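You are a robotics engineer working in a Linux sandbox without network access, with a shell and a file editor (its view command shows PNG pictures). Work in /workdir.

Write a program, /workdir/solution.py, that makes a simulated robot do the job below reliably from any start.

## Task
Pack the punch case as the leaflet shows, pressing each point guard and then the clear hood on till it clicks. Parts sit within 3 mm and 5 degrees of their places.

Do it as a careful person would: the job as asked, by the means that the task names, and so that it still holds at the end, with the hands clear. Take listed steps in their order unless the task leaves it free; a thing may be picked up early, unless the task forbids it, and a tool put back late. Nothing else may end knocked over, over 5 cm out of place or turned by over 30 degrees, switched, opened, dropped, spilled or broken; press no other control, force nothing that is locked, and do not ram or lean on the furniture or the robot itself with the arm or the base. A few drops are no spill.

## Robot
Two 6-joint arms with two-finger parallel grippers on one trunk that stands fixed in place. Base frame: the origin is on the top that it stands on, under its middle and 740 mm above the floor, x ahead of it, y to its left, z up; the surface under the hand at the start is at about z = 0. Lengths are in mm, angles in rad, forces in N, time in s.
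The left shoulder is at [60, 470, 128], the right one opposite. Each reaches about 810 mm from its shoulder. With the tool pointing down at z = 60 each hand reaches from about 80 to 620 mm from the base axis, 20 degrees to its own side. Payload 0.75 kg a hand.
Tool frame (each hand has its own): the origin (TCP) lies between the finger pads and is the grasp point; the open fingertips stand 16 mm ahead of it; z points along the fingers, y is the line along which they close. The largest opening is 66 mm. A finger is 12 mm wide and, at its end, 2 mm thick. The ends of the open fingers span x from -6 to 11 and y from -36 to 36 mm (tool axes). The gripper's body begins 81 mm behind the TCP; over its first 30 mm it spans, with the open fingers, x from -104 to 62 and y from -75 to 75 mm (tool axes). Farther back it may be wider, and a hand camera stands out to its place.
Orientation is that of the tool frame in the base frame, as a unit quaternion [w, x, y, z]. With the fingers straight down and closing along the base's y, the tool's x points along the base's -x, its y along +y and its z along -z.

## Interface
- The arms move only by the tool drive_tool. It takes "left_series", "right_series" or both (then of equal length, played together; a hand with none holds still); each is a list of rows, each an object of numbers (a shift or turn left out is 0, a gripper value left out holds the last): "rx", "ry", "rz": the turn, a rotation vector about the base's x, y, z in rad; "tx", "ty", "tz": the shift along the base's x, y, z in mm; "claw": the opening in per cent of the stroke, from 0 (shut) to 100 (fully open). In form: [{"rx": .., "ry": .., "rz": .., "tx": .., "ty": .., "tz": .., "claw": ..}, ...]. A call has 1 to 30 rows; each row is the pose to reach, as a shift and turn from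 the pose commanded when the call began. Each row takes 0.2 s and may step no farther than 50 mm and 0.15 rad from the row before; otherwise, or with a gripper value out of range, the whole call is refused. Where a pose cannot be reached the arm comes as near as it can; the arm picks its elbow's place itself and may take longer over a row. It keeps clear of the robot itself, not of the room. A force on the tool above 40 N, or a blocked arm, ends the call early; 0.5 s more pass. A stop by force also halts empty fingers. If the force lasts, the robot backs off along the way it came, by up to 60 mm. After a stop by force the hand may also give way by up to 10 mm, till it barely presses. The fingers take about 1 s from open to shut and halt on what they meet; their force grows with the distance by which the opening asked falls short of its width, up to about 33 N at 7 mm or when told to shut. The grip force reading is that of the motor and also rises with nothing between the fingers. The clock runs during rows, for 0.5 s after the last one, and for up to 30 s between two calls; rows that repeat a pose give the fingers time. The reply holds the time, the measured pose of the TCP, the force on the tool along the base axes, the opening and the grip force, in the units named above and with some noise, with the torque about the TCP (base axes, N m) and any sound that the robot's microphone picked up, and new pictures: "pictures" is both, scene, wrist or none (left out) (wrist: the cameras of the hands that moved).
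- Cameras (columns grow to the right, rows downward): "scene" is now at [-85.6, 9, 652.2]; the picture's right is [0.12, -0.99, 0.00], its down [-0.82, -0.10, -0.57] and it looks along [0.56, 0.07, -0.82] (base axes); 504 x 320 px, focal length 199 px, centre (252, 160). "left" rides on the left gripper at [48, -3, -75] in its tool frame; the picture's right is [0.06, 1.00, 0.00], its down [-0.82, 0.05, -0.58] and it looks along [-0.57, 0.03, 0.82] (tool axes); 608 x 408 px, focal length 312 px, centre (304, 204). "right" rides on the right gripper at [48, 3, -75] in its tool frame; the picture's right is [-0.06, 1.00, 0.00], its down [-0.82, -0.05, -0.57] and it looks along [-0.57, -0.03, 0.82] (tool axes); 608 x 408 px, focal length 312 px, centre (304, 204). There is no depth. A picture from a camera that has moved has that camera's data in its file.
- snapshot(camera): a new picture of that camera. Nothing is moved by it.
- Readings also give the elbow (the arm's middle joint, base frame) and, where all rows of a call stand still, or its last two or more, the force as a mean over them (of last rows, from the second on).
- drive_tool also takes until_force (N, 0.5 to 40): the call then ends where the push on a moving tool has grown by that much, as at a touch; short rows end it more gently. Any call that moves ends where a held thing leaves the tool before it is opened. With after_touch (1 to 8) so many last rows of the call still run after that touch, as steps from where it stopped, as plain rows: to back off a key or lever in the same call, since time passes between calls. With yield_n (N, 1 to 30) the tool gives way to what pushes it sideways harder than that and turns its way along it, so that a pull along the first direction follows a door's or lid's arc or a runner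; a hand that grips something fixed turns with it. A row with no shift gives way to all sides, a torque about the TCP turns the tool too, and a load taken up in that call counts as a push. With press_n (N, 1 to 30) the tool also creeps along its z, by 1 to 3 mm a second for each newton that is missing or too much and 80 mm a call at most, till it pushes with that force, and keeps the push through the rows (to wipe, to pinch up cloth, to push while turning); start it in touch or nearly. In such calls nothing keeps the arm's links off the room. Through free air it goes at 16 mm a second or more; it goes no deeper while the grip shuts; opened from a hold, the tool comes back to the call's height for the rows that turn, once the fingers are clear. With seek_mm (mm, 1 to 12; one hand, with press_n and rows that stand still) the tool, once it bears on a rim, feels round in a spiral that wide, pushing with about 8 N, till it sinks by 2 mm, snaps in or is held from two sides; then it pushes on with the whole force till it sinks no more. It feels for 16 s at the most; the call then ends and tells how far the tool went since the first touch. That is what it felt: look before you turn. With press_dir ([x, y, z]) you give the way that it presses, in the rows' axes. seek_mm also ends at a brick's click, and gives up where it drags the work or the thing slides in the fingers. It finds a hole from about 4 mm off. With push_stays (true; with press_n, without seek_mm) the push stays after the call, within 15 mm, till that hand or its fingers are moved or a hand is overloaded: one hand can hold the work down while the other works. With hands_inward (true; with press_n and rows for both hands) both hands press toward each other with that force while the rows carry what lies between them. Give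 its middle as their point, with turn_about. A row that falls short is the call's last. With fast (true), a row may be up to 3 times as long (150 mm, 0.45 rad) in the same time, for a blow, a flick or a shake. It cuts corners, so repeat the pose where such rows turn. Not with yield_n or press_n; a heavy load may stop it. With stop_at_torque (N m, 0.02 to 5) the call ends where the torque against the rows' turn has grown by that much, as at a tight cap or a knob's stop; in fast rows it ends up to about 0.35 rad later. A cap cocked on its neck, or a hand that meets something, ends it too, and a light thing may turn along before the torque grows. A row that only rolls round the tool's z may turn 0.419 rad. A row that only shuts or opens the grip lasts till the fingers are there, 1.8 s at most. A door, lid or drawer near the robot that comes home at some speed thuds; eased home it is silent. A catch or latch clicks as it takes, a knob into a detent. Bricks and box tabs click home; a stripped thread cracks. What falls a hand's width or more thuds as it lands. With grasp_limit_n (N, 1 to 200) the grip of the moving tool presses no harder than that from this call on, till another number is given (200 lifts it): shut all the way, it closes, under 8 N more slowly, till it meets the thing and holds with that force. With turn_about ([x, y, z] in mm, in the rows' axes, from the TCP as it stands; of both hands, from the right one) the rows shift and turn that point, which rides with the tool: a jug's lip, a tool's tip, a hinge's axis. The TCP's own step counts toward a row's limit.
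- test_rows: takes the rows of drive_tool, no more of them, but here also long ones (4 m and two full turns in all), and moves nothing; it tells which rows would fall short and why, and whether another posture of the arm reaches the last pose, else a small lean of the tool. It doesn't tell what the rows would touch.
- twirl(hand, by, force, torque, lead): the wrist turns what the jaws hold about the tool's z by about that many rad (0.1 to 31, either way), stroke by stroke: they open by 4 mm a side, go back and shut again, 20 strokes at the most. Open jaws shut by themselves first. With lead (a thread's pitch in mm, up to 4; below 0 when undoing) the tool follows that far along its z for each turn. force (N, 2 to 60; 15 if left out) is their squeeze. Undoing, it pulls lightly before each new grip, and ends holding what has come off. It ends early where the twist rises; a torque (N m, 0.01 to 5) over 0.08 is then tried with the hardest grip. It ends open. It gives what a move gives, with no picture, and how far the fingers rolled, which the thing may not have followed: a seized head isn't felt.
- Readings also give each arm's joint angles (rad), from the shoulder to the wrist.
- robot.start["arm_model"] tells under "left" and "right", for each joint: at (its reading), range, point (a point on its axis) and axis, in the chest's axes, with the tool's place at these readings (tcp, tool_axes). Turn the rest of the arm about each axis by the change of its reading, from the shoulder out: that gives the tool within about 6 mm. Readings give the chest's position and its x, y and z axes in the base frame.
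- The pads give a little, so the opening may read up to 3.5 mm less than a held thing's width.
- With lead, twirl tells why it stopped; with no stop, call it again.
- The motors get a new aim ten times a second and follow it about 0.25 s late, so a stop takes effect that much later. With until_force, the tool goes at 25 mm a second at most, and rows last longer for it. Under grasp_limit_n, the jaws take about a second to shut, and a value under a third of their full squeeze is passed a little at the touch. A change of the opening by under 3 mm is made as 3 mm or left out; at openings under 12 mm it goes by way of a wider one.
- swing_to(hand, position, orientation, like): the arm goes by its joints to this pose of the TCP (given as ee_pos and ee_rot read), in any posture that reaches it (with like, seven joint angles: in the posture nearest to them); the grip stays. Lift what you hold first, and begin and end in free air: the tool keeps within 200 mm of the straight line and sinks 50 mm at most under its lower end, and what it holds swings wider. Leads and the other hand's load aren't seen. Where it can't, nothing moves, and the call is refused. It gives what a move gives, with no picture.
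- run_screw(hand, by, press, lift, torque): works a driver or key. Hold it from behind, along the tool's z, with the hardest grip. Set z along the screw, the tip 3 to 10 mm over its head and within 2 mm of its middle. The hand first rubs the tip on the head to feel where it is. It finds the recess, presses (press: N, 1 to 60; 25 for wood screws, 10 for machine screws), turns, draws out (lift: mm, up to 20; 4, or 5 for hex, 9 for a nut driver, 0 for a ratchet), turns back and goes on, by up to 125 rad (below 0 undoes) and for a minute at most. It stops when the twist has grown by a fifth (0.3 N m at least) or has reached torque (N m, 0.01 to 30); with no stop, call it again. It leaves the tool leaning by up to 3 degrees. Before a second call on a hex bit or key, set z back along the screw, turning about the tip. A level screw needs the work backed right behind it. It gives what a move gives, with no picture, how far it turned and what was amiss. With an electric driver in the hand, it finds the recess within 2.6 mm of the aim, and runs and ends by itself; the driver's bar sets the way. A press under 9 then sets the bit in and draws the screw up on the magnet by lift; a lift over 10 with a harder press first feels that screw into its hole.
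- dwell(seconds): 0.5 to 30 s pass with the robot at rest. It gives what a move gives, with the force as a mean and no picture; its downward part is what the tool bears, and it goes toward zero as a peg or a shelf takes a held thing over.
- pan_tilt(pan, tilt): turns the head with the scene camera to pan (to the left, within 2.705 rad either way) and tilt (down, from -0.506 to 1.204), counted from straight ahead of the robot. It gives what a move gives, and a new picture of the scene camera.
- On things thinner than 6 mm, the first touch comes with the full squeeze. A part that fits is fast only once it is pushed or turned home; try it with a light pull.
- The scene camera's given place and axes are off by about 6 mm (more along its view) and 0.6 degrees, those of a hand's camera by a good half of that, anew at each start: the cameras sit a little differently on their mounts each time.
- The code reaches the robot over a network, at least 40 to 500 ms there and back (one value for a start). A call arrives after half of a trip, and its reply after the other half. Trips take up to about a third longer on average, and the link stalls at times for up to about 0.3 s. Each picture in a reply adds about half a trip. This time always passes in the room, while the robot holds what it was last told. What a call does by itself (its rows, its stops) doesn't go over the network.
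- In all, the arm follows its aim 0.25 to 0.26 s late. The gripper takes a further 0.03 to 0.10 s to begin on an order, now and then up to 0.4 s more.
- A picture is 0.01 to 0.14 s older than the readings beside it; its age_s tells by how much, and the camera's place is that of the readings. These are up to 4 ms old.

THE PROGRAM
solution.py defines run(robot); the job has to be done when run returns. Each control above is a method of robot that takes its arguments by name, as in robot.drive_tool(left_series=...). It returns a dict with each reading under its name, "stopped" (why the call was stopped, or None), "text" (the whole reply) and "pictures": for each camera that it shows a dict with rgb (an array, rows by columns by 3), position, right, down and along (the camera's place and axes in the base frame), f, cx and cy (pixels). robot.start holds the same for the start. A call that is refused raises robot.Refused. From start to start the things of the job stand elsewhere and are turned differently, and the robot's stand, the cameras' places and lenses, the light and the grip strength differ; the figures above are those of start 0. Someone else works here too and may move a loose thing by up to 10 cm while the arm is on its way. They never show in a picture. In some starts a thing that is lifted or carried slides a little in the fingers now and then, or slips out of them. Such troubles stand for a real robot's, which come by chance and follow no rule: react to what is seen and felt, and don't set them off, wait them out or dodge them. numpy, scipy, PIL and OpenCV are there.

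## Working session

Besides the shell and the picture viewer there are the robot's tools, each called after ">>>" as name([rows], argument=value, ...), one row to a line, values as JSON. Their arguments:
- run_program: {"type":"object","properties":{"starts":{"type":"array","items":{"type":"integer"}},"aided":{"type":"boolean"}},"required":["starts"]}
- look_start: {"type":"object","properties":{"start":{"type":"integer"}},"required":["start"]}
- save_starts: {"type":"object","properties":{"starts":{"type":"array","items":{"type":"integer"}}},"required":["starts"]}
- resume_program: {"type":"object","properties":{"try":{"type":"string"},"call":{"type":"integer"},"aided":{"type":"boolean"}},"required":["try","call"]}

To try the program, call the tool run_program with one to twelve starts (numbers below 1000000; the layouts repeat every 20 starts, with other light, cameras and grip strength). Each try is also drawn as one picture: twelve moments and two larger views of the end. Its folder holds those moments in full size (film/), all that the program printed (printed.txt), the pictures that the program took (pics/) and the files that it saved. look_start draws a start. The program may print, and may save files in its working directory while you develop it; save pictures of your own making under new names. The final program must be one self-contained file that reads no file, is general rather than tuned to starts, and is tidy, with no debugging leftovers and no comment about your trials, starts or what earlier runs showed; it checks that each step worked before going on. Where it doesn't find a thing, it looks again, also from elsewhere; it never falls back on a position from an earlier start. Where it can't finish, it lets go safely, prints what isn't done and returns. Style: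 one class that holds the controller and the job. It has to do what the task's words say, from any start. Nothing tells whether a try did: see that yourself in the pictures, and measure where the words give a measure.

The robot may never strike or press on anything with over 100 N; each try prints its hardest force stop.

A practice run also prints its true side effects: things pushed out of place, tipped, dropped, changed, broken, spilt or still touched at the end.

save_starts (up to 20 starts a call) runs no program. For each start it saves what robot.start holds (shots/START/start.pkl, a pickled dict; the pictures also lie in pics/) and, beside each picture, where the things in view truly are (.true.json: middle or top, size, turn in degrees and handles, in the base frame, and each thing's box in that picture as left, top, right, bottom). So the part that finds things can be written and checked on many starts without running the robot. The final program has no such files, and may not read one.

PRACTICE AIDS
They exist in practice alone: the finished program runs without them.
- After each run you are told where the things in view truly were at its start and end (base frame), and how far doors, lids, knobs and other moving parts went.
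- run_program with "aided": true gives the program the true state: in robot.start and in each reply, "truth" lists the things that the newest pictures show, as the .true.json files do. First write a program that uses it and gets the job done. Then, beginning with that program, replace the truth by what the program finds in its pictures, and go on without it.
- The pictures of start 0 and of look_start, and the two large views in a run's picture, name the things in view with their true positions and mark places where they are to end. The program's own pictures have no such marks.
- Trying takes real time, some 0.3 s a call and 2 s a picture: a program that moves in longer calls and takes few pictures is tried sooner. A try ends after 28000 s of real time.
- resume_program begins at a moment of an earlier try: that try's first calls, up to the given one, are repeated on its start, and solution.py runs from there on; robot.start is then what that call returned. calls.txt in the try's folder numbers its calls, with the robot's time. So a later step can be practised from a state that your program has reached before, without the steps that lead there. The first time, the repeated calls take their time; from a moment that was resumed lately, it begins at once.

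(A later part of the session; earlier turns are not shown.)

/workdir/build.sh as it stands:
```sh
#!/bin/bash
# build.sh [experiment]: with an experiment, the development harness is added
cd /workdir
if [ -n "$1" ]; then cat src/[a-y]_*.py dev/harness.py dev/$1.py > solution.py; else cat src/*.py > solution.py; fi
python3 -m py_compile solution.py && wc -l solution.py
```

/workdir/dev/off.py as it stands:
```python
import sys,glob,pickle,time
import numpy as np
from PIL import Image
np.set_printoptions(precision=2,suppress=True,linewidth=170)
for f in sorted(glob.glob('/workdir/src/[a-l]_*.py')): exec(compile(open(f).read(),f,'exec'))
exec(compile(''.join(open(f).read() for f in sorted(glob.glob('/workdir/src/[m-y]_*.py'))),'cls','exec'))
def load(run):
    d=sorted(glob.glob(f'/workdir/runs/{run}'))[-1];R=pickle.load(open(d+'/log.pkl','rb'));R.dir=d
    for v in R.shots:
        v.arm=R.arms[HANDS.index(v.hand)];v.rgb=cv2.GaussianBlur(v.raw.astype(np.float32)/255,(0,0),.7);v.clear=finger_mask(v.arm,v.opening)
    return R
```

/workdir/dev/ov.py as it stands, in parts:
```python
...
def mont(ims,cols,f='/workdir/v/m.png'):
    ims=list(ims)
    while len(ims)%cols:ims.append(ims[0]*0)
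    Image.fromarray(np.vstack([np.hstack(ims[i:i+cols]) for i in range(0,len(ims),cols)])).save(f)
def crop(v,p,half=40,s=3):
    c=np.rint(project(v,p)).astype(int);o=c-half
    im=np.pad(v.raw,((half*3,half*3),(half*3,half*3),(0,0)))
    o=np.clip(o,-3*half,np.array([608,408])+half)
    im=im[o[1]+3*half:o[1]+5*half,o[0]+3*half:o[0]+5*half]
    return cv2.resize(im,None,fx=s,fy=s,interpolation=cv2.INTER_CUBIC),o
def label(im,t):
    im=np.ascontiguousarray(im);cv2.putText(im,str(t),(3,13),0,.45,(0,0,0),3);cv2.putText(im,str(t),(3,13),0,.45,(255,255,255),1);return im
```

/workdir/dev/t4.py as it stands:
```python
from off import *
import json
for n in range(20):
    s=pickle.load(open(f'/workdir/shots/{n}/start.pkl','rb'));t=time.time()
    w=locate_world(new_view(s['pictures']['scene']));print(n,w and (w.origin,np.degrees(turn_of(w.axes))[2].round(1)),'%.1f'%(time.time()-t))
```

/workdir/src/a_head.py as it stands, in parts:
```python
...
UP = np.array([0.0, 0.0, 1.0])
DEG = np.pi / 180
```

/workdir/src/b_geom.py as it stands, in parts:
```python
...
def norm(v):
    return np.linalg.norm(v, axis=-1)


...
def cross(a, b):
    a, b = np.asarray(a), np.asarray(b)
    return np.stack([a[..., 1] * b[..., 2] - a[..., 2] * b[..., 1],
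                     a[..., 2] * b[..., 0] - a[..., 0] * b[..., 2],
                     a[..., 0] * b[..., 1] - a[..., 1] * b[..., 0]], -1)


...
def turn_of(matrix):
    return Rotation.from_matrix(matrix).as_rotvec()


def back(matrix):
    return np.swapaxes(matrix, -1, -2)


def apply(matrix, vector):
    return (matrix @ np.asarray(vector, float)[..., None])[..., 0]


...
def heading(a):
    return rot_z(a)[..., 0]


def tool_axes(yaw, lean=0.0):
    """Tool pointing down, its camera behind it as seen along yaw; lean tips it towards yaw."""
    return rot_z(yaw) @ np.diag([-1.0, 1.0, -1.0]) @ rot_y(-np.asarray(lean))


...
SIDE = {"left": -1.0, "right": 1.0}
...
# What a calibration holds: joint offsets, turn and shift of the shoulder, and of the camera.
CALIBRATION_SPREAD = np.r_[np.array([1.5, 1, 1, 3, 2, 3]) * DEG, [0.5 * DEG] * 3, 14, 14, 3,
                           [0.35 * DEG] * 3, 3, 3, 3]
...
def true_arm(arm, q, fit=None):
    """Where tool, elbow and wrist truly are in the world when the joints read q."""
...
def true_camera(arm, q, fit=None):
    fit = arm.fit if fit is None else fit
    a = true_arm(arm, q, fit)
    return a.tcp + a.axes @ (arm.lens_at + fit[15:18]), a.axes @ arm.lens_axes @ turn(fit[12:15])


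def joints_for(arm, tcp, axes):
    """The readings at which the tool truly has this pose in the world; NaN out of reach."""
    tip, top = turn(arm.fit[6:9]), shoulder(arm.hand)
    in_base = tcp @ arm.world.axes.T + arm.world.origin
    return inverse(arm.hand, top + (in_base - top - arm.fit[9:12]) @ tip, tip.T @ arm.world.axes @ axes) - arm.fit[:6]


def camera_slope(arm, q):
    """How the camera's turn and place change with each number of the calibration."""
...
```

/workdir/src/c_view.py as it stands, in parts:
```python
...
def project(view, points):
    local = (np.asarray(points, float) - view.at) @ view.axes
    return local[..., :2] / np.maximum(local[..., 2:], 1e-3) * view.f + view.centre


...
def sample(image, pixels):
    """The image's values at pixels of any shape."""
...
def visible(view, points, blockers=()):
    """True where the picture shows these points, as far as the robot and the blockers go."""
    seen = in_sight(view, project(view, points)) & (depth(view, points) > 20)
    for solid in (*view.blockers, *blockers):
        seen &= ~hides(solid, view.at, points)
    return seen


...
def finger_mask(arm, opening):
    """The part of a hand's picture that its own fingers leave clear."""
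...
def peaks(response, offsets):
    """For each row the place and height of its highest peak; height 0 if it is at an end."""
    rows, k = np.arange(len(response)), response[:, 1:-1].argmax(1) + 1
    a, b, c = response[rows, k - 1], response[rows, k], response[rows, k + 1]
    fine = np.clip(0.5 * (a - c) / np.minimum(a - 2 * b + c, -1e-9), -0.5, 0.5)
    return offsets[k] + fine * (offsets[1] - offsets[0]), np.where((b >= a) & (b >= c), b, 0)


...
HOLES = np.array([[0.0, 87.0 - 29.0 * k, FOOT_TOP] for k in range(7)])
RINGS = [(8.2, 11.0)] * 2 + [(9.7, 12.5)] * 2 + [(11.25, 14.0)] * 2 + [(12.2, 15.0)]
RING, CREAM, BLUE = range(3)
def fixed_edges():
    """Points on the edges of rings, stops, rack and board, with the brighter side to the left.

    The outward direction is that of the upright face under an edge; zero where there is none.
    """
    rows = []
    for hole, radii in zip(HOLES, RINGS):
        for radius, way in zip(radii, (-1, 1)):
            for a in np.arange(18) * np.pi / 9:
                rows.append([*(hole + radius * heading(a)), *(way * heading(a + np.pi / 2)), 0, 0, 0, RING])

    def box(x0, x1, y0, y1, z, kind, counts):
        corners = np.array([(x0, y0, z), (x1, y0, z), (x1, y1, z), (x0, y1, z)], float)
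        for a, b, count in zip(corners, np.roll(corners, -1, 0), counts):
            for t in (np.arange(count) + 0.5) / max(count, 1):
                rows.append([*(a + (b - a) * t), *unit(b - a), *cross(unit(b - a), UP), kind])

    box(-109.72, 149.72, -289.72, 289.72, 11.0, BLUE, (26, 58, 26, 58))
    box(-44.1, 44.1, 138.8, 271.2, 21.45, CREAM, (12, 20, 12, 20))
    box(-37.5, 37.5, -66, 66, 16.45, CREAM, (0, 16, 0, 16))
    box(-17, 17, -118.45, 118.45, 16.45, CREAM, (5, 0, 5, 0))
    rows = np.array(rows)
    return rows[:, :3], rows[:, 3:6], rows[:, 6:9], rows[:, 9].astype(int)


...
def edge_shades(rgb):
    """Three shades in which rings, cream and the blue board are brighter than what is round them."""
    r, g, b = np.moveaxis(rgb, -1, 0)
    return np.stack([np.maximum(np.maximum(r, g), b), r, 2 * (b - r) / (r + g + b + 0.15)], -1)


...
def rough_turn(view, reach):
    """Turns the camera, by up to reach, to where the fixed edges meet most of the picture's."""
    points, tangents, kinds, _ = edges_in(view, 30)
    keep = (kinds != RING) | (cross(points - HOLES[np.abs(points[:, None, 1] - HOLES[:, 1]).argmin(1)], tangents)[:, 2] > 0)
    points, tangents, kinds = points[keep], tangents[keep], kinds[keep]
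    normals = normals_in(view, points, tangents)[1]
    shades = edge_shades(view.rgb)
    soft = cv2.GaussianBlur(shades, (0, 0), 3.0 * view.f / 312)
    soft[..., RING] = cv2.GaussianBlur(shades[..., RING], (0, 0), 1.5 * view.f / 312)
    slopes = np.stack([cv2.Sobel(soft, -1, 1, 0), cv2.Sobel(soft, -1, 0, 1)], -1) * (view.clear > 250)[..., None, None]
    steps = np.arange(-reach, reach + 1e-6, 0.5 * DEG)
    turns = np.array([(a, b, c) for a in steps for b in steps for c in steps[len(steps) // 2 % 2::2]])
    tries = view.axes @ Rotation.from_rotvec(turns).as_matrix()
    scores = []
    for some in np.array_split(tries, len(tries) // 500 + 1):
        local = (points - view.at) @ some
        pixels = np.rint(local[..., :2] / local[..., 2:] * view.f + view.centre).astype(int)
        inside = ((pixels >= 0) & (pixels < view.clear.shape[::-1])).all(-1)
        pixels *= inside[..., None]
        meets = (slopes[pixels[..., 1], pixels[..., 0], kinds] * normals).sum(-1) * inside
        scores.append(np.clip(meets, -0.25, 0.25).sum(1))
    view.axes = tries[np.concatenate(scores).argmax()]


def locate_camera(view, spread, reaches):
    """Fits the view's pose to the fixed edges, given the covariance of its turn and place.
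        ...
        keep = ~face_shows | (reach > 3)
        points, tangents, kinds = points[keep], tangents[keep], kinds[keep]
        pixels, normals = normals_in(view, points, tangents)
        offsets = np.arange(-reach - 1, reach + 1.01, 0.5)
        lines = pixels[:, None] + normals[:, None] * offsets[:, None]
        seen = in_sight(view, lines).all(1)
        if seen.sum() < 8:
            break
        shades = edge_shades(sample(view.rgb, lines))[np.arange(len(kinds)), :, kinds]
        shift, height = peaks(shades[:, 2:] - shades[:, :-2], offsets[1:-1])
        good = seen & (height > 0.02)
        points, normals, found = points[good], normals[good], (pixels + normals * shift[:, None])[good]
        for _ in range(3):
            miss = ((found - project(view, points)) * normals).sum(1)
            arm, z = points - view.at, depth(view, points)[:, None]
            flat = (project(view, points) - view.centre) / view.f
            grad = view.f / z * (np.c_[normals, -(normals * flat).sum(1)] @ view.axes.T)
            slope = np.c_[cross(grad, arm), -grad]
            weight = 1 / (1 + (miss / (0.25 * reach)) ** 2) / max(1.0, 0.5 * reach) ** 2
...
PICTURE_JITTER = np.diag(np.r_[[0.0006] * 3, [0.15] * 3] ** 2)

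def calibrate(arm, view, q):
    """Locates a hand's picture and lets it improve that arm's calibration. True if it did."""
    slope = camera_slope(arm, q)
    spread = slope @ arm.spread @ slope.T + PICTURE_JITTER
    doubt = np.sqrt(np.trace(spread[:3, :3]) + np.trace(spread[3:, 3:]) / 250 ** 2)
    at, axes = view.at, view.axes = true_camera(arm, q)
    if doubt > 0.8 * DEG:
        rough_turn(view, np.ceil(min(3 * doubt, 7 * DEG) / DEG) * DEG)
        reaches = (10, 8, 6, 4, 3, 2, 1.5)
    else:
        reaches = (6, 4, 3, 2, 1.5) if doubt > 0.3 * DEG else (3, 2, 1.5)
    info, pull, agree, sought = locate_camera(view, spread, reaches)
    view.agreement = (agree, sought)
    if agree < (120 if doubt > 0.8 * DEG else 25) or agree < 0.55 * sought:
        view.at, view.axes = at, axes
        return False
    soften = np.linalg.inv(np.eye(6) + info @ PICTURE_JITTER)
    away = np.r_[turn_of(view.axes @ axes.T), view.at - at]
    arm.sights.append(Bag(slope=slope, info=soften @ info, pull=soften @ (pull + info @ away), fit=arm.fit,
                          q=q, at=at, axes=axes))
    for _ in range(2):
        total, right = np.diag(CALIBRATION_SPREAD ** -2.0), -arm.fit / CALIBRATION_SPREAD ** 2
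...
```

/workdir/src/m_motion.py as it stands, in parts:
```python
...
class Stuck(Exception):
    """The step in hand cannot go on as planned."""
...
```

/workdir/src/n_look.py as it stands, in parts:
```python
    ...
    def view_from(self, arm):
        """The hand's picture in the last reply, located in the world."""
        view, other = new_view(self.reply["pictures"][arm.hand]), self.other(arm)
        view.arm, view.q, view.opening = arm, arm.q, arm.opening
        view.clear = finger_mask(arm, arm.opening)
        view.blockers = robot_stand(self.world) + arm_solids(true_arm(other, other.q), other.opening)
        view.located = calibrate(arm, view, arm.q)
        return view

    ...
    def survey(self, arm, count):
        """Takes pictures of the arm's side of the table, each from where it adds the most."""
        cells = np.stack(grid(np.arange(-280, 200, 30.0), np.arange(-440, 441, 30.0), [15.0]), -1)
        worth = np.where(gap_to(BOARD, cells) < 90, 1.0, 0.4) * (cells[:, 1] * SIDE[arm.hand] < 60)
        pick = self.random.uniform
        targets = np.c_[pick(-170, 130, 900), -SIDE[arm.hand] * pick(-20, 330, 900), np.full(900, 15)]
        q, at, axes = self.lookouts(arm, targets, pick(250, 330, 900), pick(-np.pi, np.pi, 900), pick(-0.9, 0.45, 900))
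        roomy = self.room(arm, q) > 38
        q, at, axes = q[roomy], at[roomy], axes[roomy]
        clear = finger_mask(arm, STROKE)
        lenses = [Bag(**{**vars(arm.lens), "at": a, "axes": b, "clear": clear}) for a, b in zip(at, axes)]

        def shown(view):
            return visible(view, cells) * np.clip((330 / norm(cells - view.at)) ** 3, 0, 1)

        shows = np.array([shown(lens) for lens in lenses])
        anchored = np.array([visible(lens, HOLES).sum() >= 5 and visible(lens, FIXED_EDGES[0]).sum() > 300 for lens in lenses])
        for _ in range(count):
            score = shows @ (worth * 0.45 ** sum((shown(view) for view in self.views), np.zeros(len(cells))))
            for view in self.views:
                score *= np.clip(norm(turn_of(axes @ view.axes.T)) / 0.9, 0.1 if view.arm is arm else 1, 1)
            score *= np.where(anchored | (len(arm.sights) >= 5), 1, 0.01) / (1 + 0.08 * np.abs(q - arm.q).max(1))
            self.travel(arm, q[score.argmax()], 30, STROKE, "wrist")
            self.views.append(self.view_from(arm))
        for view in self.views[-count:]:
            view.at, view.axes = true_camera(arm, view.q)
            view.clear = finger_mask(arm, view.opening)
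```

View /workdir/v/m.png

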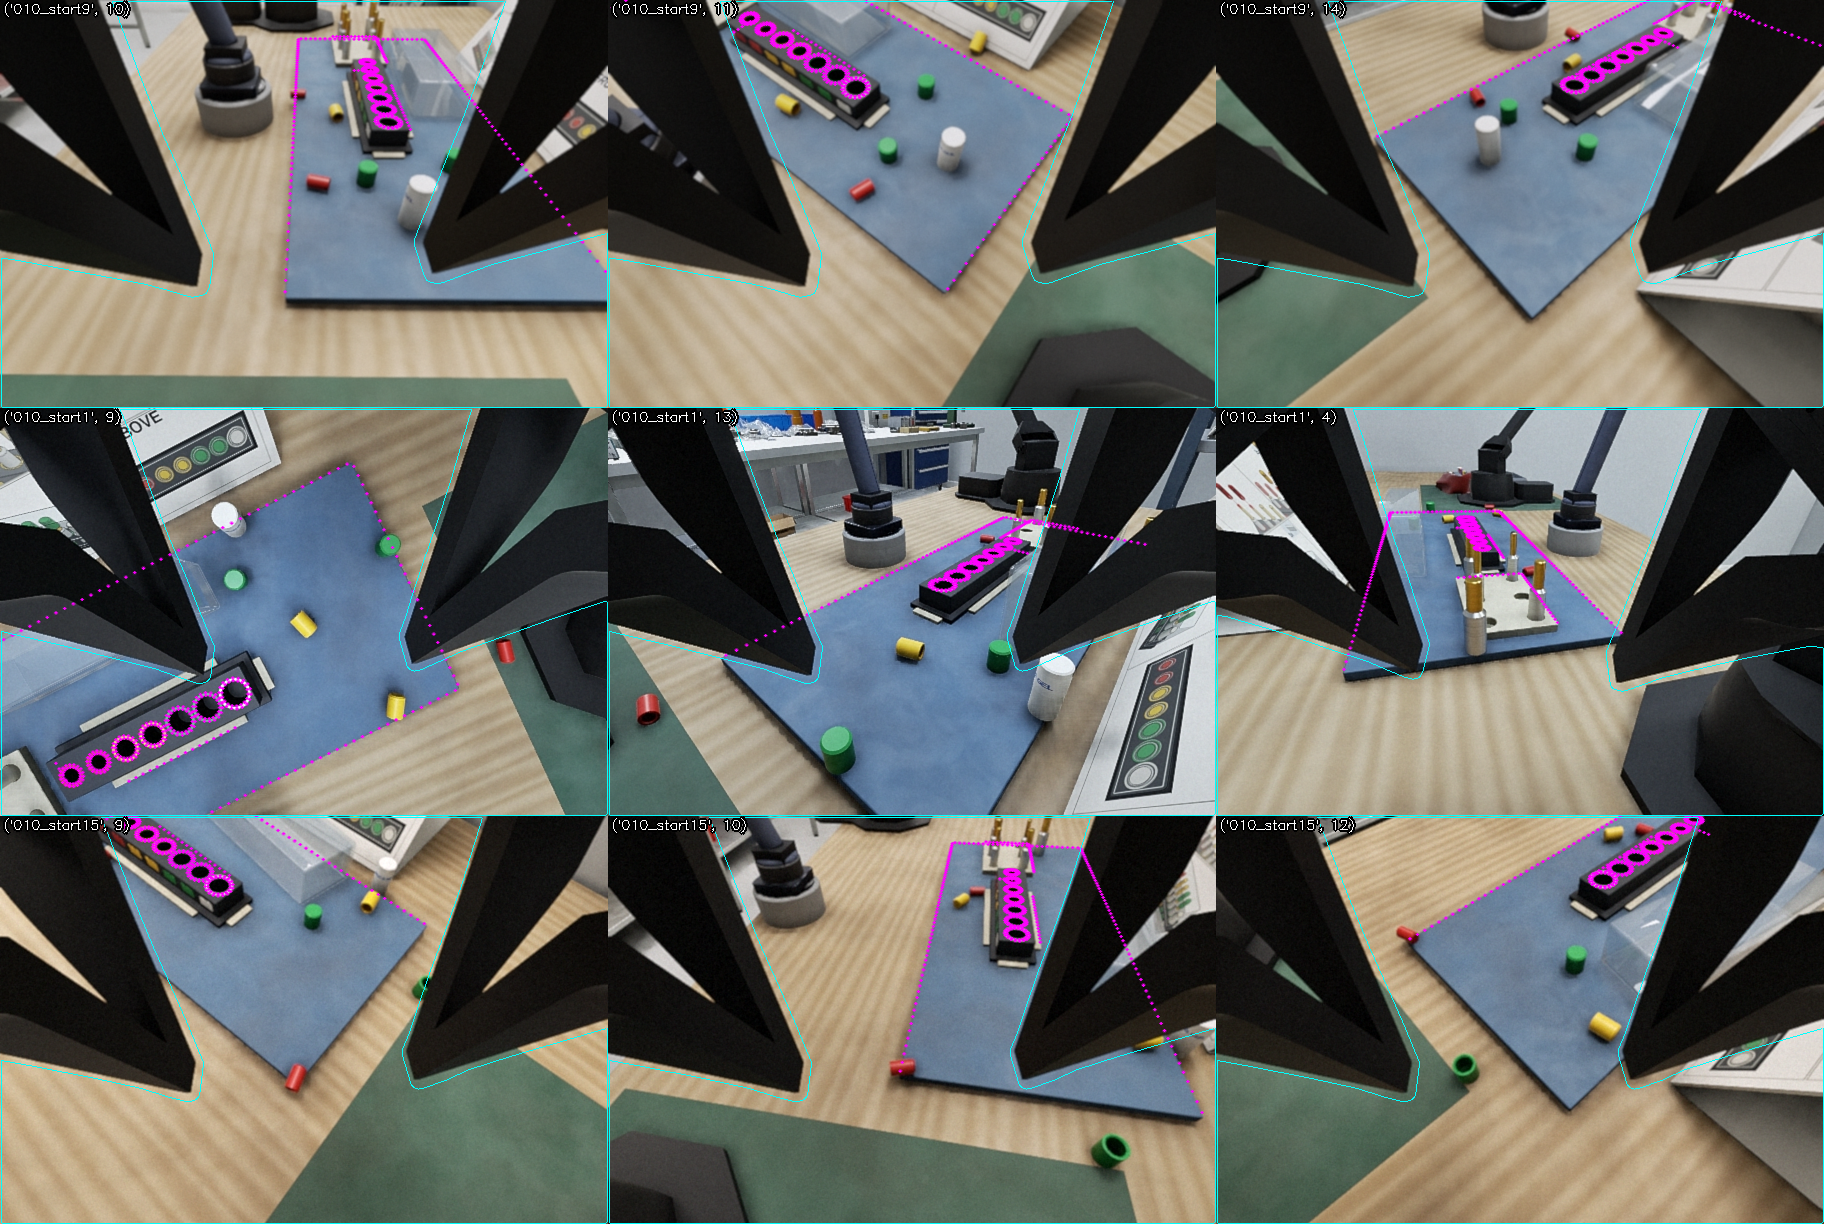

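```bash
cd /workdir && python3 - <<'E'
s=open('src/c_view.py').read()
s=s.replace('''RINGS = [(8.2, 11.0)] * 2 + [(9.7, 12.5)] * 2 + [(11.25, 14.0)] * 2 + [(12.2, 15.0)]''','''RING_RADII, RING_WIDTH = (9.6, 9.6, 11.1, 11.1, 12.6, 12.6, 13.6), 2.8''')
s=s.replace('''    """Points on the edges of rings, stops, rack and board, with the brighter side to the left.
''','''    """Points on the rings, and on the edges of stops, rack and board with the brighter side to the left.
''')
s=s.replace('''    for hole, radii in zip(HOLES, RINGS):
        for radius, way in zip(radii, (-1, 1)):
            for a in np.arange(18) * np.pi / 9:
                rows.append([*(hole + radius * heading(a)), *(way * heading(a + np.pi / 2)), 0, 0, 0, RING])

    def box(''','''    for hole, radius in zip(HOLES, RING_RADII):
        for a in np.arange(30) * np.pi / 15:
            rows.append([*(hole + radius * heading(a)), *heading(a + np.pi / 2), 0, 0, 0, RING])

    def rectangle(''').replace("    box(-","    rectangle(-")
s=s.replace('''    keep = (kinds != RING) | (cross(points - HOLES[np.abs(points[:, None, 1] - HOLES[:, 1]).argmin(1)], tangents)[:, 2] > 0)
    points, tangents, kinds = points[keep], tangents[keep], kinds[keep]
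''','''    points = points + (kinds == RING)[:, None] * cross(tangents, UP) * RING_WIDTH / 2
''')
s=s.replace('''        shades = edge_shades(sample(view.rgb, lines))[np.arange(len(kinds)), :, kinds]
        shift, height = peaks(shades[:, 2:] - shades[:, :-2], offsets[1:-1])
''','''        ring = kinds == RING
        rim = project(view, points + cross(tangents, UP) * RING_WIDTH / 2) - pixels
        rim = (ring * np.maximum(np.abs((rim * normals).sum(1)), 1.3))[:, None, None] * normals[:, None]
        rise, fall = (edge_shades(sample(view.rgb, lines + way * rim))[np.arange(len(kinds)), :, kinds] for way in (-1, 1))
        shades = rise - ring[:, None] * fall
        shift, height = peaks(shades[:, 2:] - shades[:, :-2], offsets[1:-1])
''')
s=s.replace("agree < 0.55 * sought","agree < 0.65 * sought")
open('src/c_view.py','w').write(s)
E
cd dev; cat > t6.py <<'E'
from ov import *
def recal(R,verbose=False):
    for a in R.arms:
        old=Bag(**vars(a));a.fit=np.zeros(18);a.spread=np.diag(CALIBRATION_SPREAD**2);a.sights=[];out=[]
        V=[v for v in R.shots if v.arm is a]
        for v in V:
            v.clear=finger_mask(a,v.opening);v.located=calibrate(a,v,v.q);v.own=(v.at,v.axes)
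        for v in V:
            v.at,v.axes=true_camera(a,v.q);v.clear=finger_mask(a,v.opening)
            out.append('%s%d/%d %.2f'%('' if v.located else 'X',*v.agreement,np.degrees(norm(turn_of(v.axes@v.own[1].T)))))
        q=joints_for(a,np.array([0,0,90.]),tool_axes(SIDE[a.hand]*1.,.3))
        S=np.array([(true_arm(a,q,a.fit+np.eye(18)[k]*1e-4).tcp-true_arm(a,q).tcp)/1e-4 for k in range(18)])
        if verbose:print(R.dir[-8:],a.hand,' | '.join(out),true_arm(old,q).tcp-true_arm(a,q).tcp,np.sqrt(np.diag(S.T@a.spread@S)))
if __name__=='__main__':
    for run in sorted(glob.glob('/workdir/runs/'+sys.argv[1])):recal(load(run.split('/')[-1]),True)
E
python3 t6.py '010_*'; python3 t4.py | tr '\n' ' ' | sed 's/array//g; s/np.float64//g; s/  */ /g'
```

```text
0_start1 left 180/185 0.14 | 236/250 0.05 | 309/319 0.05 | 220/229 0.07 | 229/351 0.01 | 213/219 0.02 | 55/69 0.04 | 183/206 0.03 | 113/137 0.01 [-0.01  0.01 -0.15] [0.3  0.2  0.57]
0_start1 right X144/278 1.49 | X109/329 1.47 | X146/292 1.36 | 265/272 0.13 | 257/300 0.09 | 300/317 0.02 | X24/26 0.09 | 96/97 0.05 | 39/40 0.01 [-0.03  0.   -0.01] [0.3  0.26 0.5 ]
_start15 left 213/214 0.05 | 295/306 0.08 | 280/297 0.08 | 265/301 0.09 | 239/262 0.04 | 100/107 0.08 | 60/77 0.02 | 183/192 0.03 | 120/123 0.01 [ 0.07 -0.02 -0.14] [0.23 0.15 0.44]
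_start15 right 170/203 0.95 | 280/333 0.09 | 267/271 0.03 | 199/214 0.07 | 238/244 0.10 | 42/44 0.07 | 45/53 0.05 | 28/32 0.07 | 232/255 0.02 [0.2  0.24 0.36] [0.25 0.16 0.41]
0_start9 left 212/216 0.07 | 175/181 0.10 | 232/251 0.07 | 303/326 0.09 | 233/243 0.08 | 66/69 0.06 | 171/180 0.04 | 55/62 0.09 | 42/57 0.03 [-0.03 -0.02  0.  ] [0.22 0.17 0.5 ]
0_start9 right 265/271 0.07 | 273/360 0.09 | 247/270 0.07 | 284/290 0.05 | 274/279 0.02 | 261/300 0.05 | 307/316 0.01 | 320/325 0.05 | 28/28 0.00 [-0.14  0.14 -0.45] [0.2  0.17 0.52]
0 (([296.97, 9.78, -0. ]), (-0.3)) 0.4 1 (([190.64, 21.71, 0. ]), (-0.1)) 0.5 2 (([285.55, 11.51, 0. ]), (-0.0)) 0.4 3 (([292.79, 67.55, 0. ]), (-0.2)) 0.5 4 (([197.5 , 12.41, 0. ]), (-0.6)) 0.5 5 (([295.71, 3.65, -0. ]), (-0.7)) 0.4 6 (([187.77, -41.48, 0. ]), (-0.6)) 0.5 7 (([277.69, 15.68, 0. ]), (-0.2)) 0.5 8 (([288.17, 8.58, 0. ]), (-0.2)) 0.5 9 (([187.7 , 9.95, -0. ]), (0.1)) 0.4 10 (([284.15, -43.76, -0. ]), (-0.5)) 0.4 11 (([294.46, 9.08, -0. ]), (-0.2)) 0.5 12 (([186.98, -34. , 0. ]), (-0.5)) 0.4 13 (([178.9 , 13.12, -0. ]), (0.1)) 0.5 14 (([286.55, 5.96, 0. ]), (0.0)) 0.4 15 (([333.06, -7.38, 0. ]), (-1.0)) 0.5 16 (([292.49, -39.56, -0. ]), (0.4)) 0.5 17 (([290.62, -36.55, -0. ]), (-0.2)) 0.5 18 (([287.05, 11.06, 0. ]), (0.4)) 0.4 19 (([336. , -39.31, -0. ]), (-0.4)) 0.4 
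```

```bash
cd /workdir && python3 - <<'E'
s=open('src/c_view.py').read()
i=s.index("def calibrate(")
s=s[:i]+'''def sight_of(arm, view):
    """Locates a hand's picture in the world. Returns what that tells of the arm, or None."""
    slope = camera_slope(arm, view.q)
    spread = slope @ arm.spread @ slope.T + PICTURE_JITTER
    doubt = np.sqrt(np.trace(spread[:3, :3]) + np.trace(spread[3:, 3:]) / 250 ** 2)
    at, axes = true_camera(arm, view.q)
    rough, found = doubt > 0.8 * DEG, []
    for shift in [(0, 0, 0), (1, 1, 0), (-1, 1, 0), (-1, -1, 0), (1, -1, 0)][:5 if rough else 1]:
        view.at, view.axes = at + shift * np.sqrt(spread.diagonal()[3:]), axes
        if rough:
            rough_turn(view, np.ceil(min(3 * doubt, 8 * DEG) / DEG) * DEG)
        reaches = (12, 10, 8, 6, 4, 3, 2, 1.5)[0 if rough else 3 if doubt > 0.3 * DEG else 5:]
        found.append((*locate_camera(view, spread, reaches), view.at, view.axes))
        if found[-1][2] > 0.92 * found[-1][3]:
            break
    info, pull, agree, sought, view.at, view.axes = max(found, key=lambda result: result[2])
    view.agreement = (agree, sought)
    if agree < (120 if rough else 20) or agree < (0.72 if rough else 0.55) * sought:
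        view.at, view.axes = at, axes
        return None
    soften = np.linalg.inv(np.eye(6) + info @ PICTURE_JITTER)
    return Bag(q=view.q, slope=slope, info=soften @ info, pull=soften @ pull, at=view.at, axes=view.axes)


def recalibrate(arm):
    """Fits the arm's calibration to all its located pictures; those that disagree count less."""
    q, slopes, infos, pulls, places, axes = (np.array([getattr(sight, name) for sight in arm.sights])
                                             for name in ("q", "slope", "info", "pull", "at", "axes"))
    for attempt in range(4):
        at, fitted = true_camera(arm, q)
        miss = np.c_[turn_of(axes @ back(fitted)), places - at]
        weights = 1 / (1 + (attempt > 0) * (apply(infos, miss) * miss).sum(1) / 30)
        arm.spread = np.linalg.inv(np.diag(CALIBRATION_SPREAD ** -2.0)
                                   + np.tensordot(weights, back(slopes) @ infos @ slopes, 1))
        pull = weights @ apply(back(slopes), pulls + apply(infos, miss))
        arm.fit = arm.fit + arm.spread @ (pull - arm.fit / CALIBRATION_SPREAD ** 2)

'''
open('src/c_view.py','w').write(s)
s=open('src/n_look.py').read()
s=s.replace('''        view.located = calibrate(arm, view, arm.q)
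''','''        sight = sight_of(arm, view)
        view.located = sight is not None
        if sight:
            arm.sights.append(sight)
            recalibrate(arm)
''')
s=s.replace('''        for view in self.views[-count:]:
            view.at, view.axes = true_camera(arm, view.q)
            view.clear = finger_mask(arm, view.opening)
''','''        if len(arm.sights) < 4:
            raise Stuck(f"the {arm.hand} hand's camera does not find the board")
        views = [view for view in self.views if view.arm is arm]
        for view in views:
            view.clear = finger_mask(arm, view.opening)
        if len(arm.sights) <= len(views):
            arm.sights = list(filter(None, (sight_of(arm, view) for view in views)))
            recalibrate(arm)
''')
open('src/n_look.py','w').write(s)
s=open('src/b_geom.py').read()
s=s.replace("np.array([1.5, 1, 1, 3, 2, 3]) * DEG","np.array([1.2, 1, 1, 3, 2, 3]) * DEG").replace("14, 14, 3,","12, 12, 3,")
open('src/b_geom.py','w').write(s)
s=open('dev/t6.py').read()
s=s.replace("v.located=calibrate(a,v,v.q);v.own=(v.at,v.axes)","s=sight_of(a,v);v.located=s is not None;v.own=(v.at,v.axes)\n            if s:a.sights.append(s);recalibrate(a)\n        for v in V:v.clear=finger_mask(a,v.opening)\n        a.sights=list(filter(None,(sight_of(a,v) for v in V)));recalibrate(a)")
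open('dev/t6.py','w').write(s)
E
cd dev; time python3 t6.py '010_*'; cd ..; ./build.sh x_survey
```

```text
0_start1 left 193/200 0.15 | 242/256 0.06 | 314/325 0.06 | 234/244 0.06 | 230/351 0.02 | 213/219 0.02 | 56/69 0.04 | 183/207 0.03 | 112/137 0.01 [ 0.02  0.02 -0.13] [0.29 0.19 0.57]
0_start1 right 288/299 0.09 | 280/332 0.14 | 298/313 0.11 | 273/280 0.12 | 257/310 0.03 | 302/322 0.01 | 24/27 0.01 | 104/105 0.01 | 39/40 0.01 [-0.05 -0.05  0.03] [0.21 0.19 0.4 ]
_start15 left 219/220 0.04 | 304/320 0.07 | 286/303 0.08 | 276/317 0.08 | 250/274 0.04 | 100/108 0.09 | 61/76 0.03 | 183/192 0.03 | 119/122 0.01 [ 0.08 -0.03 -0.17] [0.22 0.15 0.44]
_start15 right 181/215 0.61 | 301/354 0.19 | 273/277 0.15 | 222/238 0.10 | 254/259 0.10 | 42/44 0.08 | 47/56 0.03 | 28/32 0.06 | 236/257 0.02 [0.2  0.25 0.32] [0.24 0.16 0.4 ]
0_start9 left 218/224 0.08 | 184/191 0.05 | 253/274 0.05 | 306/331 0.10 | 251/260 0.08 | 65/69 0.04 | 173/181 0.04 | 55/62 0.09 | 42/57 0.04 [-0.02 -0.01  0.05] [0.23 0.17 0.5 ]
0_start9 right 286/292 0.06 | 293/376 0.08 | 245/287 0.06 | 292/299 0.06 | 276/281 0.02 | 261/300 0.05 | 309/318 0.02 | 320/325 0.05 | 28/28 0.01 [-0.16  0.1  -0.42] [0.2  0.17 0.51]
950 solution.py
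real	0m25.721s
user	0m25.336s
sys	0m0.391s
```

>>> run_program(starts=[0,3,8,11,13,18,14], aided=true)

```text
start 0: the program ran to its end; ended at 144 s after 29 calls; force stops 0; side effects: none; picture: runs/011_start0/film.png
truly, at the start (base frame, mm): small order punch middle [264.0, 167.0, 48.0], turned -90.0 degrees; small order punch middle [316.0, 215.0, 48.0], turned -90.0 degrees; medium order punch middle [264.0, 263.0, 48.0], turned -90.0 degrees; medium order punch middle [316.0, 167.0, 48.0], turned -90.0 degrees; large order punch middle [407.0, 166.0, 47.0], turned 115.0 degrees; large order punch middle [393.0, 242.0, 47.0], turned -75.0 degrees; silica gel canister middle [463.0, -103.0, 20.0], turned -157.0 degrees; red point guard middle [154.0, -38.0, 7.0], turned 150.0 degrees; yellow point guard middle [162.0, -142.0, 8.0], turned -9.0 degrees; yellow point guard middle [398.0, -166.0, 20.0], turned -96.0 degrees; green point guard middle [324.0, -263.0, 24.0], turned -16.0 degrees; green point guard middle [328.0, -179.0, 24.0], turned 23.0 degrees; clear case hood middle [395.0, 10.0, 53.0], turned -90.0 degrees; case foot middle [290.0, 10.0, 27.0], turned -90.0 degrees; punch case board middle [310.0, 10.0, 11.0], turned -90.0 degrees; punch case leaflet middle [575.0, 10.0, 133.0], turned -90.0 degrees
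truly, at the end (base frame, mm): small order punch middle [264.0, 167.0, 48.0], turned -90.0 degrees; small order punch middle [316.0, 215.0, 48.0], turned -90.0 degrees; medium order punch middle [264.0, 263.0, 48.0], turned -90.0 degrees; medium order punch middle [316.0, 167.0, 48.0], turned -90.0 degrees; large order punch middle [407.0, 166.0, 47.0], turned 115.0 degrees; large order punch middle [393.0, 242.0, 47.0], turned -75.0 degrees; silica gel canister middle [463.0, -103.0, 20.0], turned -157.0 degrees; red point guard middle [192.0, 88.0, 19.0], turned -177.0 degrees; red point guard middle [154.0, -38.0, 7.0], turned 150.0 degrees; yellow point guard middle [162.0, -142.0, 8.0], turned -9.0 degrees; yellow point guard middle [398.0, -166.0, 20.0], turned -96.0 degrees; green point guard middle [324.0, -263.0, 24.0], turned -16.0 degrees; green point guard middle [328.0, -179.0, 24.0], turned 23.0 degrees; clear case hood middle [395.0, 10.0, 53.0], turned -90.0 degrees; cloth middle [226.0, -670.0, 21.0], its own corners [[136.0, -755.0, 10.0], [136.0, -649.0, 7.0], [304.0, -665.0, 1.0], [238.0, -773.0, 6.0]], 23% lying open

start 3: the program ran to its end; ended at 150 s after 29 calls; force stops 0; side effects: none; picture: runs/011_start3/film.png
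truly, at the start (base frame, mm): small order punch middle [264.0, 217.0, 48.0], turned -90.0 degrees; small order punch middle [316.0, 265.0, 48.0], turned -90.0 degrees; medium order punch middle [264.0, 313.0, 48.0], turned -90.0 degrees; medium order punch middle [316.0, 217.0, 48.0], turned -90.0 degrees; large order punch middle [375.0, 214.0, 47.0], turned -51.0 degrees; large order punch middle [358.0, 331.0, 47.0], turned 100.0 degrees; silica gel canister middle [463.0, -76.0, 20.0], turned 108.0 degrees; red point guard middle [235.0, -29.0, 19.0], turned -124.0 degrees; red point guard middle [212.0, 12.0, 19.0], turned -177.0 degrees; yellow point guard middle [208.0, -239.0, 8.0], turned 0.0 degrees; yellow point guard middle [458.0, 84.0, 8.0], turned -67.0 degrees; green point guard middle [412.0, -247.0, 10.0], turned 1.0 degrees; green point guard middle [431.0, -132.0, 24.0], turned 48.0 degrees; clear case hood middle [395.0, 60.0, 53.0], turned -90.0 degrees; case foot middle [290.0, 60.0, 27.0], turned -90.0 degrees; punch case board middle [310.0, 60.0, 11.0], turned -90.0 degrees
truly, at the end (base frame, mm): small order punch middle [264.0, 217.0, 48.0], turned -90.0 degrees; small order punch middle [316.0, 265.0, 48.0], turned -90.0 degrees; medium order punch middle [264.0, 313.0, 48.0], turned -90.0 degrees; medium order punch middle [316.0, 217.0, 48.0], turned -90.0 degrees; large order punch middle [375.0, 214.0, 47.0], turned -51.0 degrees; large order punch middle [358.0, 331.0, 47.0], turned 100.0 degrees; silica gel canister middle [463.0, -76.0, 20.0], turned 108.0 degrees; red point guard middle [235.0, -29.0, 19.0], turned -124.0 degrees; red point guard middle [212.0, 12.0, 19.0], turned -177.0 degrees; yellow point guard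 middle [208.0, -239.0, 8.0], turned 0.0 degrees; yellow point guard middle [458.0, 84.0, 8.0], turned -67.0 degrees; green point guard middle [412.0, -247.0, 10.0], turned 1.0 degrees; green point guard middle [431.0, -132.0, 24.0], turned 48.0 degrees; clear case hood middle [395.0, 60.0, 53.0], turned -90.0 degrees; cloth middle [226.0, -620.0, 21.0], its own corners [[136.0, -705.0, 10.0], [136.0, -599.0, 7.0], [304.0, -615.0, 1.0], [238.0, -723.0, 6.0]], 23% lying open

start 8: the program ran to its end; ended at 148 s after 32 calls; force stops 0; side effects: none; picture: runs/011_start8/film.png
truly, at the start (base frame, mm): small order punch middle [264.0, 167.0, 48.0], turned -90.0 degrees; small order punch middle [316.0, 215.0, 48.0], turned -90.0 degrees; medium order punch middle [264.0, 263.0, 48.0], turned -90.0 degrees; medium order punch middle [316.0, 167.0, 48.0], turned -90.0 degrees; large order punch middle [377.0, 197.0, 47.0], turned 74.0 degrees; large order punch middle [269.0, 341.0, 10.0], turned -178.0 degrees; silica gel canister middle [436.0, 143.0, 36.0], turned -97.0 degrees; red point guard middle [162.0, -143.0, 7.0], turned 44.0 degrees; red point guard middle [188.0, -28.0, 19.0], turned 119.0 degrees; yellow point guard middle [221.0, 17.0, 20.0], turned -145.0 degrees; yellow point guard middle [346.0, -49.0, 20.0], turned -109.0 degrees; green point guard middle [383.0, -233.0, 24.0], turned 77.0 degrees; green point guard middle [293.0, -207.0, 24.0], turned 105.0 degrees; clear case hood middle [395.0, 10.0, 53.0], turned -90.0 degrees; case foot middle [290.0, 10.0, 27.0], turned -90.0 degrees; punch case board middle [310.0, 10.0, 11.0], turned -90.0 degrees
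truly, at the end (base frame, mm): small order punch middle [264.0, 167.0, 48.0], turned -90.0 degrees; small order punch middle [316.0, 215.0, 48.0], turned -90.0 degrees; medium order punch middle [264.0, 263.0, 48.0], turned -90.0 degrees; medium order punch middle [316.0, 167.0, 48.0], turned -90.0 degrees; large order punch middle [377.0, 197.0, 47.0], turned 74.0 degrees; large order punch middle [269.0, 341.0, 10.0], turned -178.0 degrees; silica gel canister middle [436.0, 143.0, 36.0], turned -97.0 degrees; red point guard middle [162.0, -143.0, 7.0], turned 44.0 degrees; red point guard middle [188.0, -28.0, 19.0], turned 119.0 degrees; yellow point guard middle [221.0, 17.0, 20.0], turned -145.0 degrees; yellow point guard middle [346.0, -49.0, 20.0], turned -109.0 degrees; green point guard middle [383.0, -233.0, 24.0], turned 77.0 degrees; green point guard middle [293.0, -207.0, 24.0], turned 105.0 degrees; clear case hood middle [395.0, 10.0, 53.0], turned -90.0 degrees; cloth middle [226.0, -670.0, 21.0], its own corners [[136.0, -755.0, 10.0], [136.0, -649.0, 7.0], [304.0, -665.0, 1.0], [238.0, -773.0, 6.0]], 23% lying open

start 11: the program ran to its end; ended at 144 s after 31 calls; force stops 0; side effects: none; picture: runs/011_start11/film.png
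truly, at the start (base frame, mm): small order punch middle [264.0, 167.0, 48.0], turned -90.0 degrees; small order punch middle [316.0, 215.0, 48.0], turned -90.0 degrees; medium order punch middle [264.0, 263.0, 48.0], turned -90.0 degrees; medium order punch middle [316.0, 167.0, 48.0], turned -90.0 degrees; large order punch middle [439.0, 178.0, 47.0], turned -80.0 degrees; large order punch middle [267.0, 351.0, 10.0], turned -180.0 degrees; silica gel canister middle [424.0, -129.0, 36.0], turned -143.0 degrees; red point guard middle [207.0, 77.0, 19.0], turned 168.0 degrees; red point guard middle [157.0, -267.0, 7.0], turned -148.0 degrees; yellow point guard middle [235.0, -41.0, 20.0], turned 161.0 degrees; yellow point guard middle [400.0, -19.0, 20.0], turned -139.0 degrees; green point guard middle [456.0, -282.0, 10.0], turned -113.0 degrees; green point guard middle [306.0, -200.0, 24.0], turned -178.0 degrees; clear case hood middle [377.0, 117.0, 38.0], turned -91.0 degrees; case foot middle [290.0, 10.0, 27.0], turned -90.0 degrees; punch case board middle [310.0, 10.0, 11.0], turned -90.0 degrees
truly, at the end (base frame, mm): small order punch middle [264.0, 167.0, 48.0], turned -90.0 degrees; small order punch middle [316.0, 215.0, 48.0], turned -90.0 degrees; medium order punch middle [264.0, 263.0, 48.0], turned -90.0 degrees; medium order punch middle [316.0, 167.0, 48.0], turned -90.0 degrees; large order punch middle [439.0, 178.0, 47.0], turned -80.0 degrees; large order punch middle [267.0, 351.0, 10.0], turned -180.0 degrees; silica gel canister middle [424.0, -129.0, 36.0], turned -143.0 degrees; red point guard middle [207.0, 77.0, 19.0], turned 168.0 degrees; red point guard middle [157.0, -267.0, 7.0], turned -148.0 degrees; yellow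 point guard middle [235.0, -41.0, 20.0], turned 161.0 degrees; yellow point guard middle [400.0, -19.0, 20.0], turned -139.0 degrees; green point guard middle [456.0, -282.0, 10.0], turned -113.0 degrees; green point guard middle [306.0, -200.0, 24.0], turned -178.0 degrees; clear case hood middle [377.0, 117.0, 38.0], turned -91.0 degrees; cloth middle [226.0, -670.0, 21.0], its own corners [[136.0, -755.0, 10.0], [136.0, -649.0, 7.0], [304.0, -665.0, 1.0], [238.0, -773.0, 6.0]], 23% lying open

start 13: the program ran to its end; ended at 162 s after 34 calls; force stops 0; side effects: none; picture: runs/011_start13/film.png
truly, at the start (base frame, mm): small order punch middle [164.0, 167.0, 48.0], turned -90.0 degrees; small order punch middle [216.0, 215.0, 48.0], turned -90.0 degrees; medium order punch middle [164.0, 263.0, 48.0], turned -90.0 degrees; medium order punch middle [216.0, 167.0, 48.0], turned -90.0 degrees; large order punch middle [269.0, 210.0, 47.0], turned 3.0 degrees; large order punch middle [243.0, 311.0, 35.0], turned -71.0 degrees; silica gel canister middle [180.0, -132.0, 36.0], turned 157.0 degrees; red point guard middle [60.0, 109.0, 7.0], turned -116.0 degrees; red point guard middle [100.0, -115.0, 19.0], turned 115.0 degrees; yellow point guard middle [121.0, -85.0, 20.0], turned 169.0 degrees; yellow point guard middle [258.0, -164.0, 20.0], turned -166.0 degrees; green point guard middle [254.0, -256.0, 24.0], turned -82.0 degrees; green point guard middle [353.0, -103.0, 12.0], turned 94.0 degrees; clear case hood middle [295.0, 10.0, 53.0], turned -90.0 degrees; punch case leaflet middle [476.0, 13.0, 133.0], turned -90.0 degrees; case foot middle [190.0, 10.0, 27.0], turned -90.0 degrees
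truly, at the end (base frame, mm): small order punch middle [164.0, 167.0, 48.0], turned -90.0 degrees; small order punch middle [216.0, 215.0, 48.0], turned -90.0 degrees; medium order punch middle [164.0, 263.0, 48.0], turned -90.0 degrees; medium order punch middle [216.0, 167.0, 48.0], turned -90.0 degrees; large order punch middle [269.0, 210.0, 47.0], turned 3.0 degrees; large order punch middle [243.0, 311.0, 35.0], turned -71.0 degrees; silica gel canister middle [180.0, -132.0, 36.0], turned 157.0 degrees; red point guard middle [60.0, 109.0, 7.0], turned -116.0 degrees; red point guard middle [100.0, -115.0, 19.0], turned 115.0 degrees; yellow point guard middle [121.0, -85.0, 20.0], turned 169.0 degrees; yellow point guard middle [258.0, -164.0, 20.0], turned -166.0 degrees; green point guard middle [254.0, -256.0, 24.0], turned -82.0 degrees; green point guard middle [353.0, -103.0, 12.0], turned 94.0 degrees; clear case hood middle [295.0, 10.0, 53.0], turned -90.0 degrees; cloth middle [126.0, -670.0, 21.0], its own corners [[36.0, -755.0, 10.0], [36.0, -649.0, 7.0], [204.0, -665.0, 1.0], [138.0, -773.0, 6.0]], 23% lying open

start 18: the program ran to its end; ended at 139 s after 30 calls; force stops 0; side effects: none; picture: runs/011_start18/film.png
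truly, at the start (base frame, mm): small order punch middle [264.0, 167.0, 48.0], turned -90.0 degrees; small order punch middle [316.0, 215.0, 48.0], turned -90.0 degrees; medium order punch middle [264.0, 263.0, 48.0], turned -90.0 degrees; medium order punch middle [316.0, 167.0, 48.0], turned -90.0 degrees; large order punch middle [264.0, 215.0, 48.0], turned -90.0 degrees; large order punch middle [366.0, 342.0, 10.0], turned 179.0 degrees; silica gel canister middle [401.0, -205.0, 36.0], turned -63.0 degrees; red point guard middle [201.0, 146.0, 19.0], turned 124.0 degrees; red point guard middle [207.0, -193.0, 19.0], turned 148.0 degrees; yellow point guard middle [198.0, -44.0, 20.0], turned 130.0 degrees; yellow point guard middle [456.0, -28.0, 8.0], turned -168.0 degrees; green point guard middle [389.0, -246.0, 24.0], turned 110.0 degrees; green point guard middle [321.0, -198.0, 24.0], turned -127.0 degrees; clear case hood middle [395.0, 10.0, 53.0], turned -90.0 degrees; case foot middle [290.0, 10.0, 27.0], turned -90.0 degrees; punch case board middle [310.0, 10.0, 11.0], turned -90.0 degrees
truly, at the end (base frame, mm): small order punch middle [264.0, 167.0, 48.0], turned -90.0 degrees; small order punch middle [316.0, 215.0, 48.0], turned -90.0 degrees; medium order punch middle [264.0, 263.0, 48.0], turned -90.0 degrees; medium order punch middle [316.0, 167.0, 48.0], turned -90.0 degrees; large order punch middle [264.0, 215.0, 48.0], turned -90.0 degrees; large order punch middle [366.0, 342.0, 10.0], turned 179.0 degrees; silica gel canister middle [401.0, -205.0, 36.0], turned -63.0 degrees; red point guard middle [201.0, 146.0, 19.0], turned 124.0 degrees; red point guard middle [207.0, -193.0, 19.0], turned 148.0 degrees; yellow point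 guard middle [198.0, -44.0, 20.0], turned 130.0 degrees; yellow point guard middle [456.0, -28.0, 8.0], turned -168.0 degrees; green point guard middle [389.0, -246.0, 24.0], turned 110.0 degrees; green point guard middle [321.0, -198.0, 24.0], turned -127.0 degrees; clear case hood middle [395.0, 10.0, 53.0], turned -90.0 degrees; cloth middle [226.0, -670.0, 21.0], its own corners [[136.0, -755.0, 10.0], [136.0, -649.0, 7.0], [304.0, -665.0, 1.0], [238.0, -773.0, 6.0]], 23% lying open

start 14: the program ran to its end; ended at 162 s after 33 calls; force stops 0; side effects: none; picture: runs/011_start14/film.png
truly, at the start (base frame, mm): small order punch middle [264.0, 167.0, 48.0], turned -90.0 degrees; small order punch middle [316.0, 215.0, 48.0], turned -90.0 degrees; medium order punch middle [264.0, 263.0, 48.0], turned -90.0 degrees; medium order punch middle [316.0, 167.0, 48.0], turned -90.0 degrees; large order punch middle [382.0, 164.0, 47.0], turned -118.0 degrees; large order punch middle [365.0, 342.0, 10.0], turned 2.0 degrees; silica gel canister middle [281.0, -136.0, 36.0], turned 113.0 degrees; red point guard middle [153.0, -253.0, 7.0], turned -179.0 degrees; red point guard middle [216.0, -48.0, 19.0], turned -164.0 degrees; yellow point guard middle [193.0, -93.0, 20.0], turned -140.0 degrees; yellow point guard middle [433.0, -195.0, 20.0], turned 134.0 degrees; green point guard middle [249.0, -248.0, 24.0], turned 89.0 degrees; green point guard middle [328.0, -184.0, 24.0], turned -118.0 degrees; clear case hood middle [395.0, -46.0, 38.0], turned -99.0 degrees; case foot middle [290.0, 10.0, 27.0], turned -90.0 degrees; punch case board middle [310.0, 10.0, 11.0], turned -90.0 degrees
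truly, at the end (base frame, mm): small order punch middle [264.0, 167.0, 48.0], turned -90.0 degrees; small order punch middle [316.0, 215.0, 48.0], turned -90.0 degrees; medium order punch middle [264.0, 263.0, 48.0], turned -90.0 degrees; medium order punch middle [316.0, 167.0, 48.0], turned -90.0 degrees; large order punch middle [382.0, 164.0, 47.0], turned -118.0 degrees; large order punch middle [365.0, 342.0, 10.0], turned 2.0 degrees; silica gel canister middle [281.0, -136.0, 36.0], turned 113.0 degrees; red point guard middle [153.0, -253.0, 7.0], turned -179.0 degrees; red point guard middle [216.0, -48.0, 19.0], turned -164.0 degrees; yellow point guard middle [193.0, -93.0, 20.0], turned -140.0 degrees; yellow point guard middle [433.0, -195.0, 20.0], turned 134.0 degrees; green point guard middle [249.0, -248.0, 24.0], turned 89.0 degrees; green point guard middle [328.0, -184.0, 24.0], turned -118.0 degrees; clear case hood middle [395.0, -46.0, 38.0], turned -99.0 degrees; cloth middle [226.0, -670.0, 21.0], its own corners [[136.0, -755.0, 10.0], [136.0, -649.0, 7.0], [304.0, -665.0, 1.0], [238.0, -773.0, 6.0]], 23% lying open
```

```bash
cd /workdir; grep -c False runs/011*/trace.txt; grep -h -e real -e Error -e Stuck runs/011*/trace.txt; cd dev; cat > t7.py <<'E'
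from ov import *
def truth_of(R):
    n=int(R.dir.split('start')[-1])%20;T={}
    for name,k,r in R.log:
        for t in r.get('truth') or[]:T.setdefault((t['name'],tuple(np.round(np.array(t['centre'])/8))),t)
    import re
    txt=open('/workdir/truth.txt').read().split('--- ')[n+1].split('\n')[1:]
    L=list(T.values())
    for l in txt:
        m=re.match(r'\s+(.*?)\s+(\[.*?\]) (\[.*?\]) yaw (\S+) tilt (\S+)',l)
        if m:L.append(dict(name=m[1],centre=eval(m[2]),size=eval(m[3]),yaw=float(m[4]),tilt=float(m[5])))
    F=np.array([t['centre'] for t in L if t['name']=='case foot'][0])*[1,1,0];out=[]
    for t in L:
        c=np.array(t['centre'])-F
        if not any(o.name==t['name'] and norm(o.c-c)<6 for o in out):out.append(Bag(name=t['name'],c=c,yaw=t['yaw'],tilt=t['tilt']))
    return out
if __name__=='__main__':
  rows=[]
  for run in('011_start0','011_start3','011_start8','011_start11','011_start13','011_start18','011_start14','010_start15','010_start9'):
    R=load(run);T=truth_of(R);row=[]
    for key in sys.argv[1:]:
      for t in [t for t in T if key in t.name][-1:]:
        V=sorted([v for v in R.shots if visible(v,t.c+np.array([[0,0,0],[0,0,20],[15,0,0],[-15,0,0],[0,15,0],[0,-15,0]])).all()],key=lambda v:norm(v.at-t.c))
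        for v in (V+V[:1]*4)[:4]:row.append(label(crop(v,t.c,38,2)[0][::-1,::-1],(run[9:],int(norm(v.at-t.c)),len(V))))
    rows+=row
  mont(rows,4*len(sys.argv[1:]))
E
python3 t7.py canister 'large' 'small'
```

```text
runs/011_start0/trace.txt:0
runs/011_start11/trace.txt:2
runs/011_start13/trace.txt:0
runs/011_start14/trace.txt:1
runs/011_start18/trace.txt:1
runs/011_start3/trace.txt:1
runs/011_start8/trace.txt:0
29 real 62 cpu 8
31 real 63 cpu 7
34 real 70 cpu 11
33 real 64 cpu 13
30 real 55 cpu 7
29 real 64 cpu 14
32 real 64 cpu 7Traceback (most recent call last):
  File "/workdir/dev/t7.py", line 20, in <module>
    R=load(run);T=truth_of(R);row=[]
                  ~~~~~~~~^^^
  File "/workdir/dev/t7.py", line 15, in truth_of
    if not any(o.name==t['name'] and norm(o.c-c)<6 for o in out):out.append(Bag(name=t['name'],c=c,yaw=t['yaw'],tilt=t['tilt']))
                                                                                                       ~^^^^^^^
KeyError: 'yaw'
```

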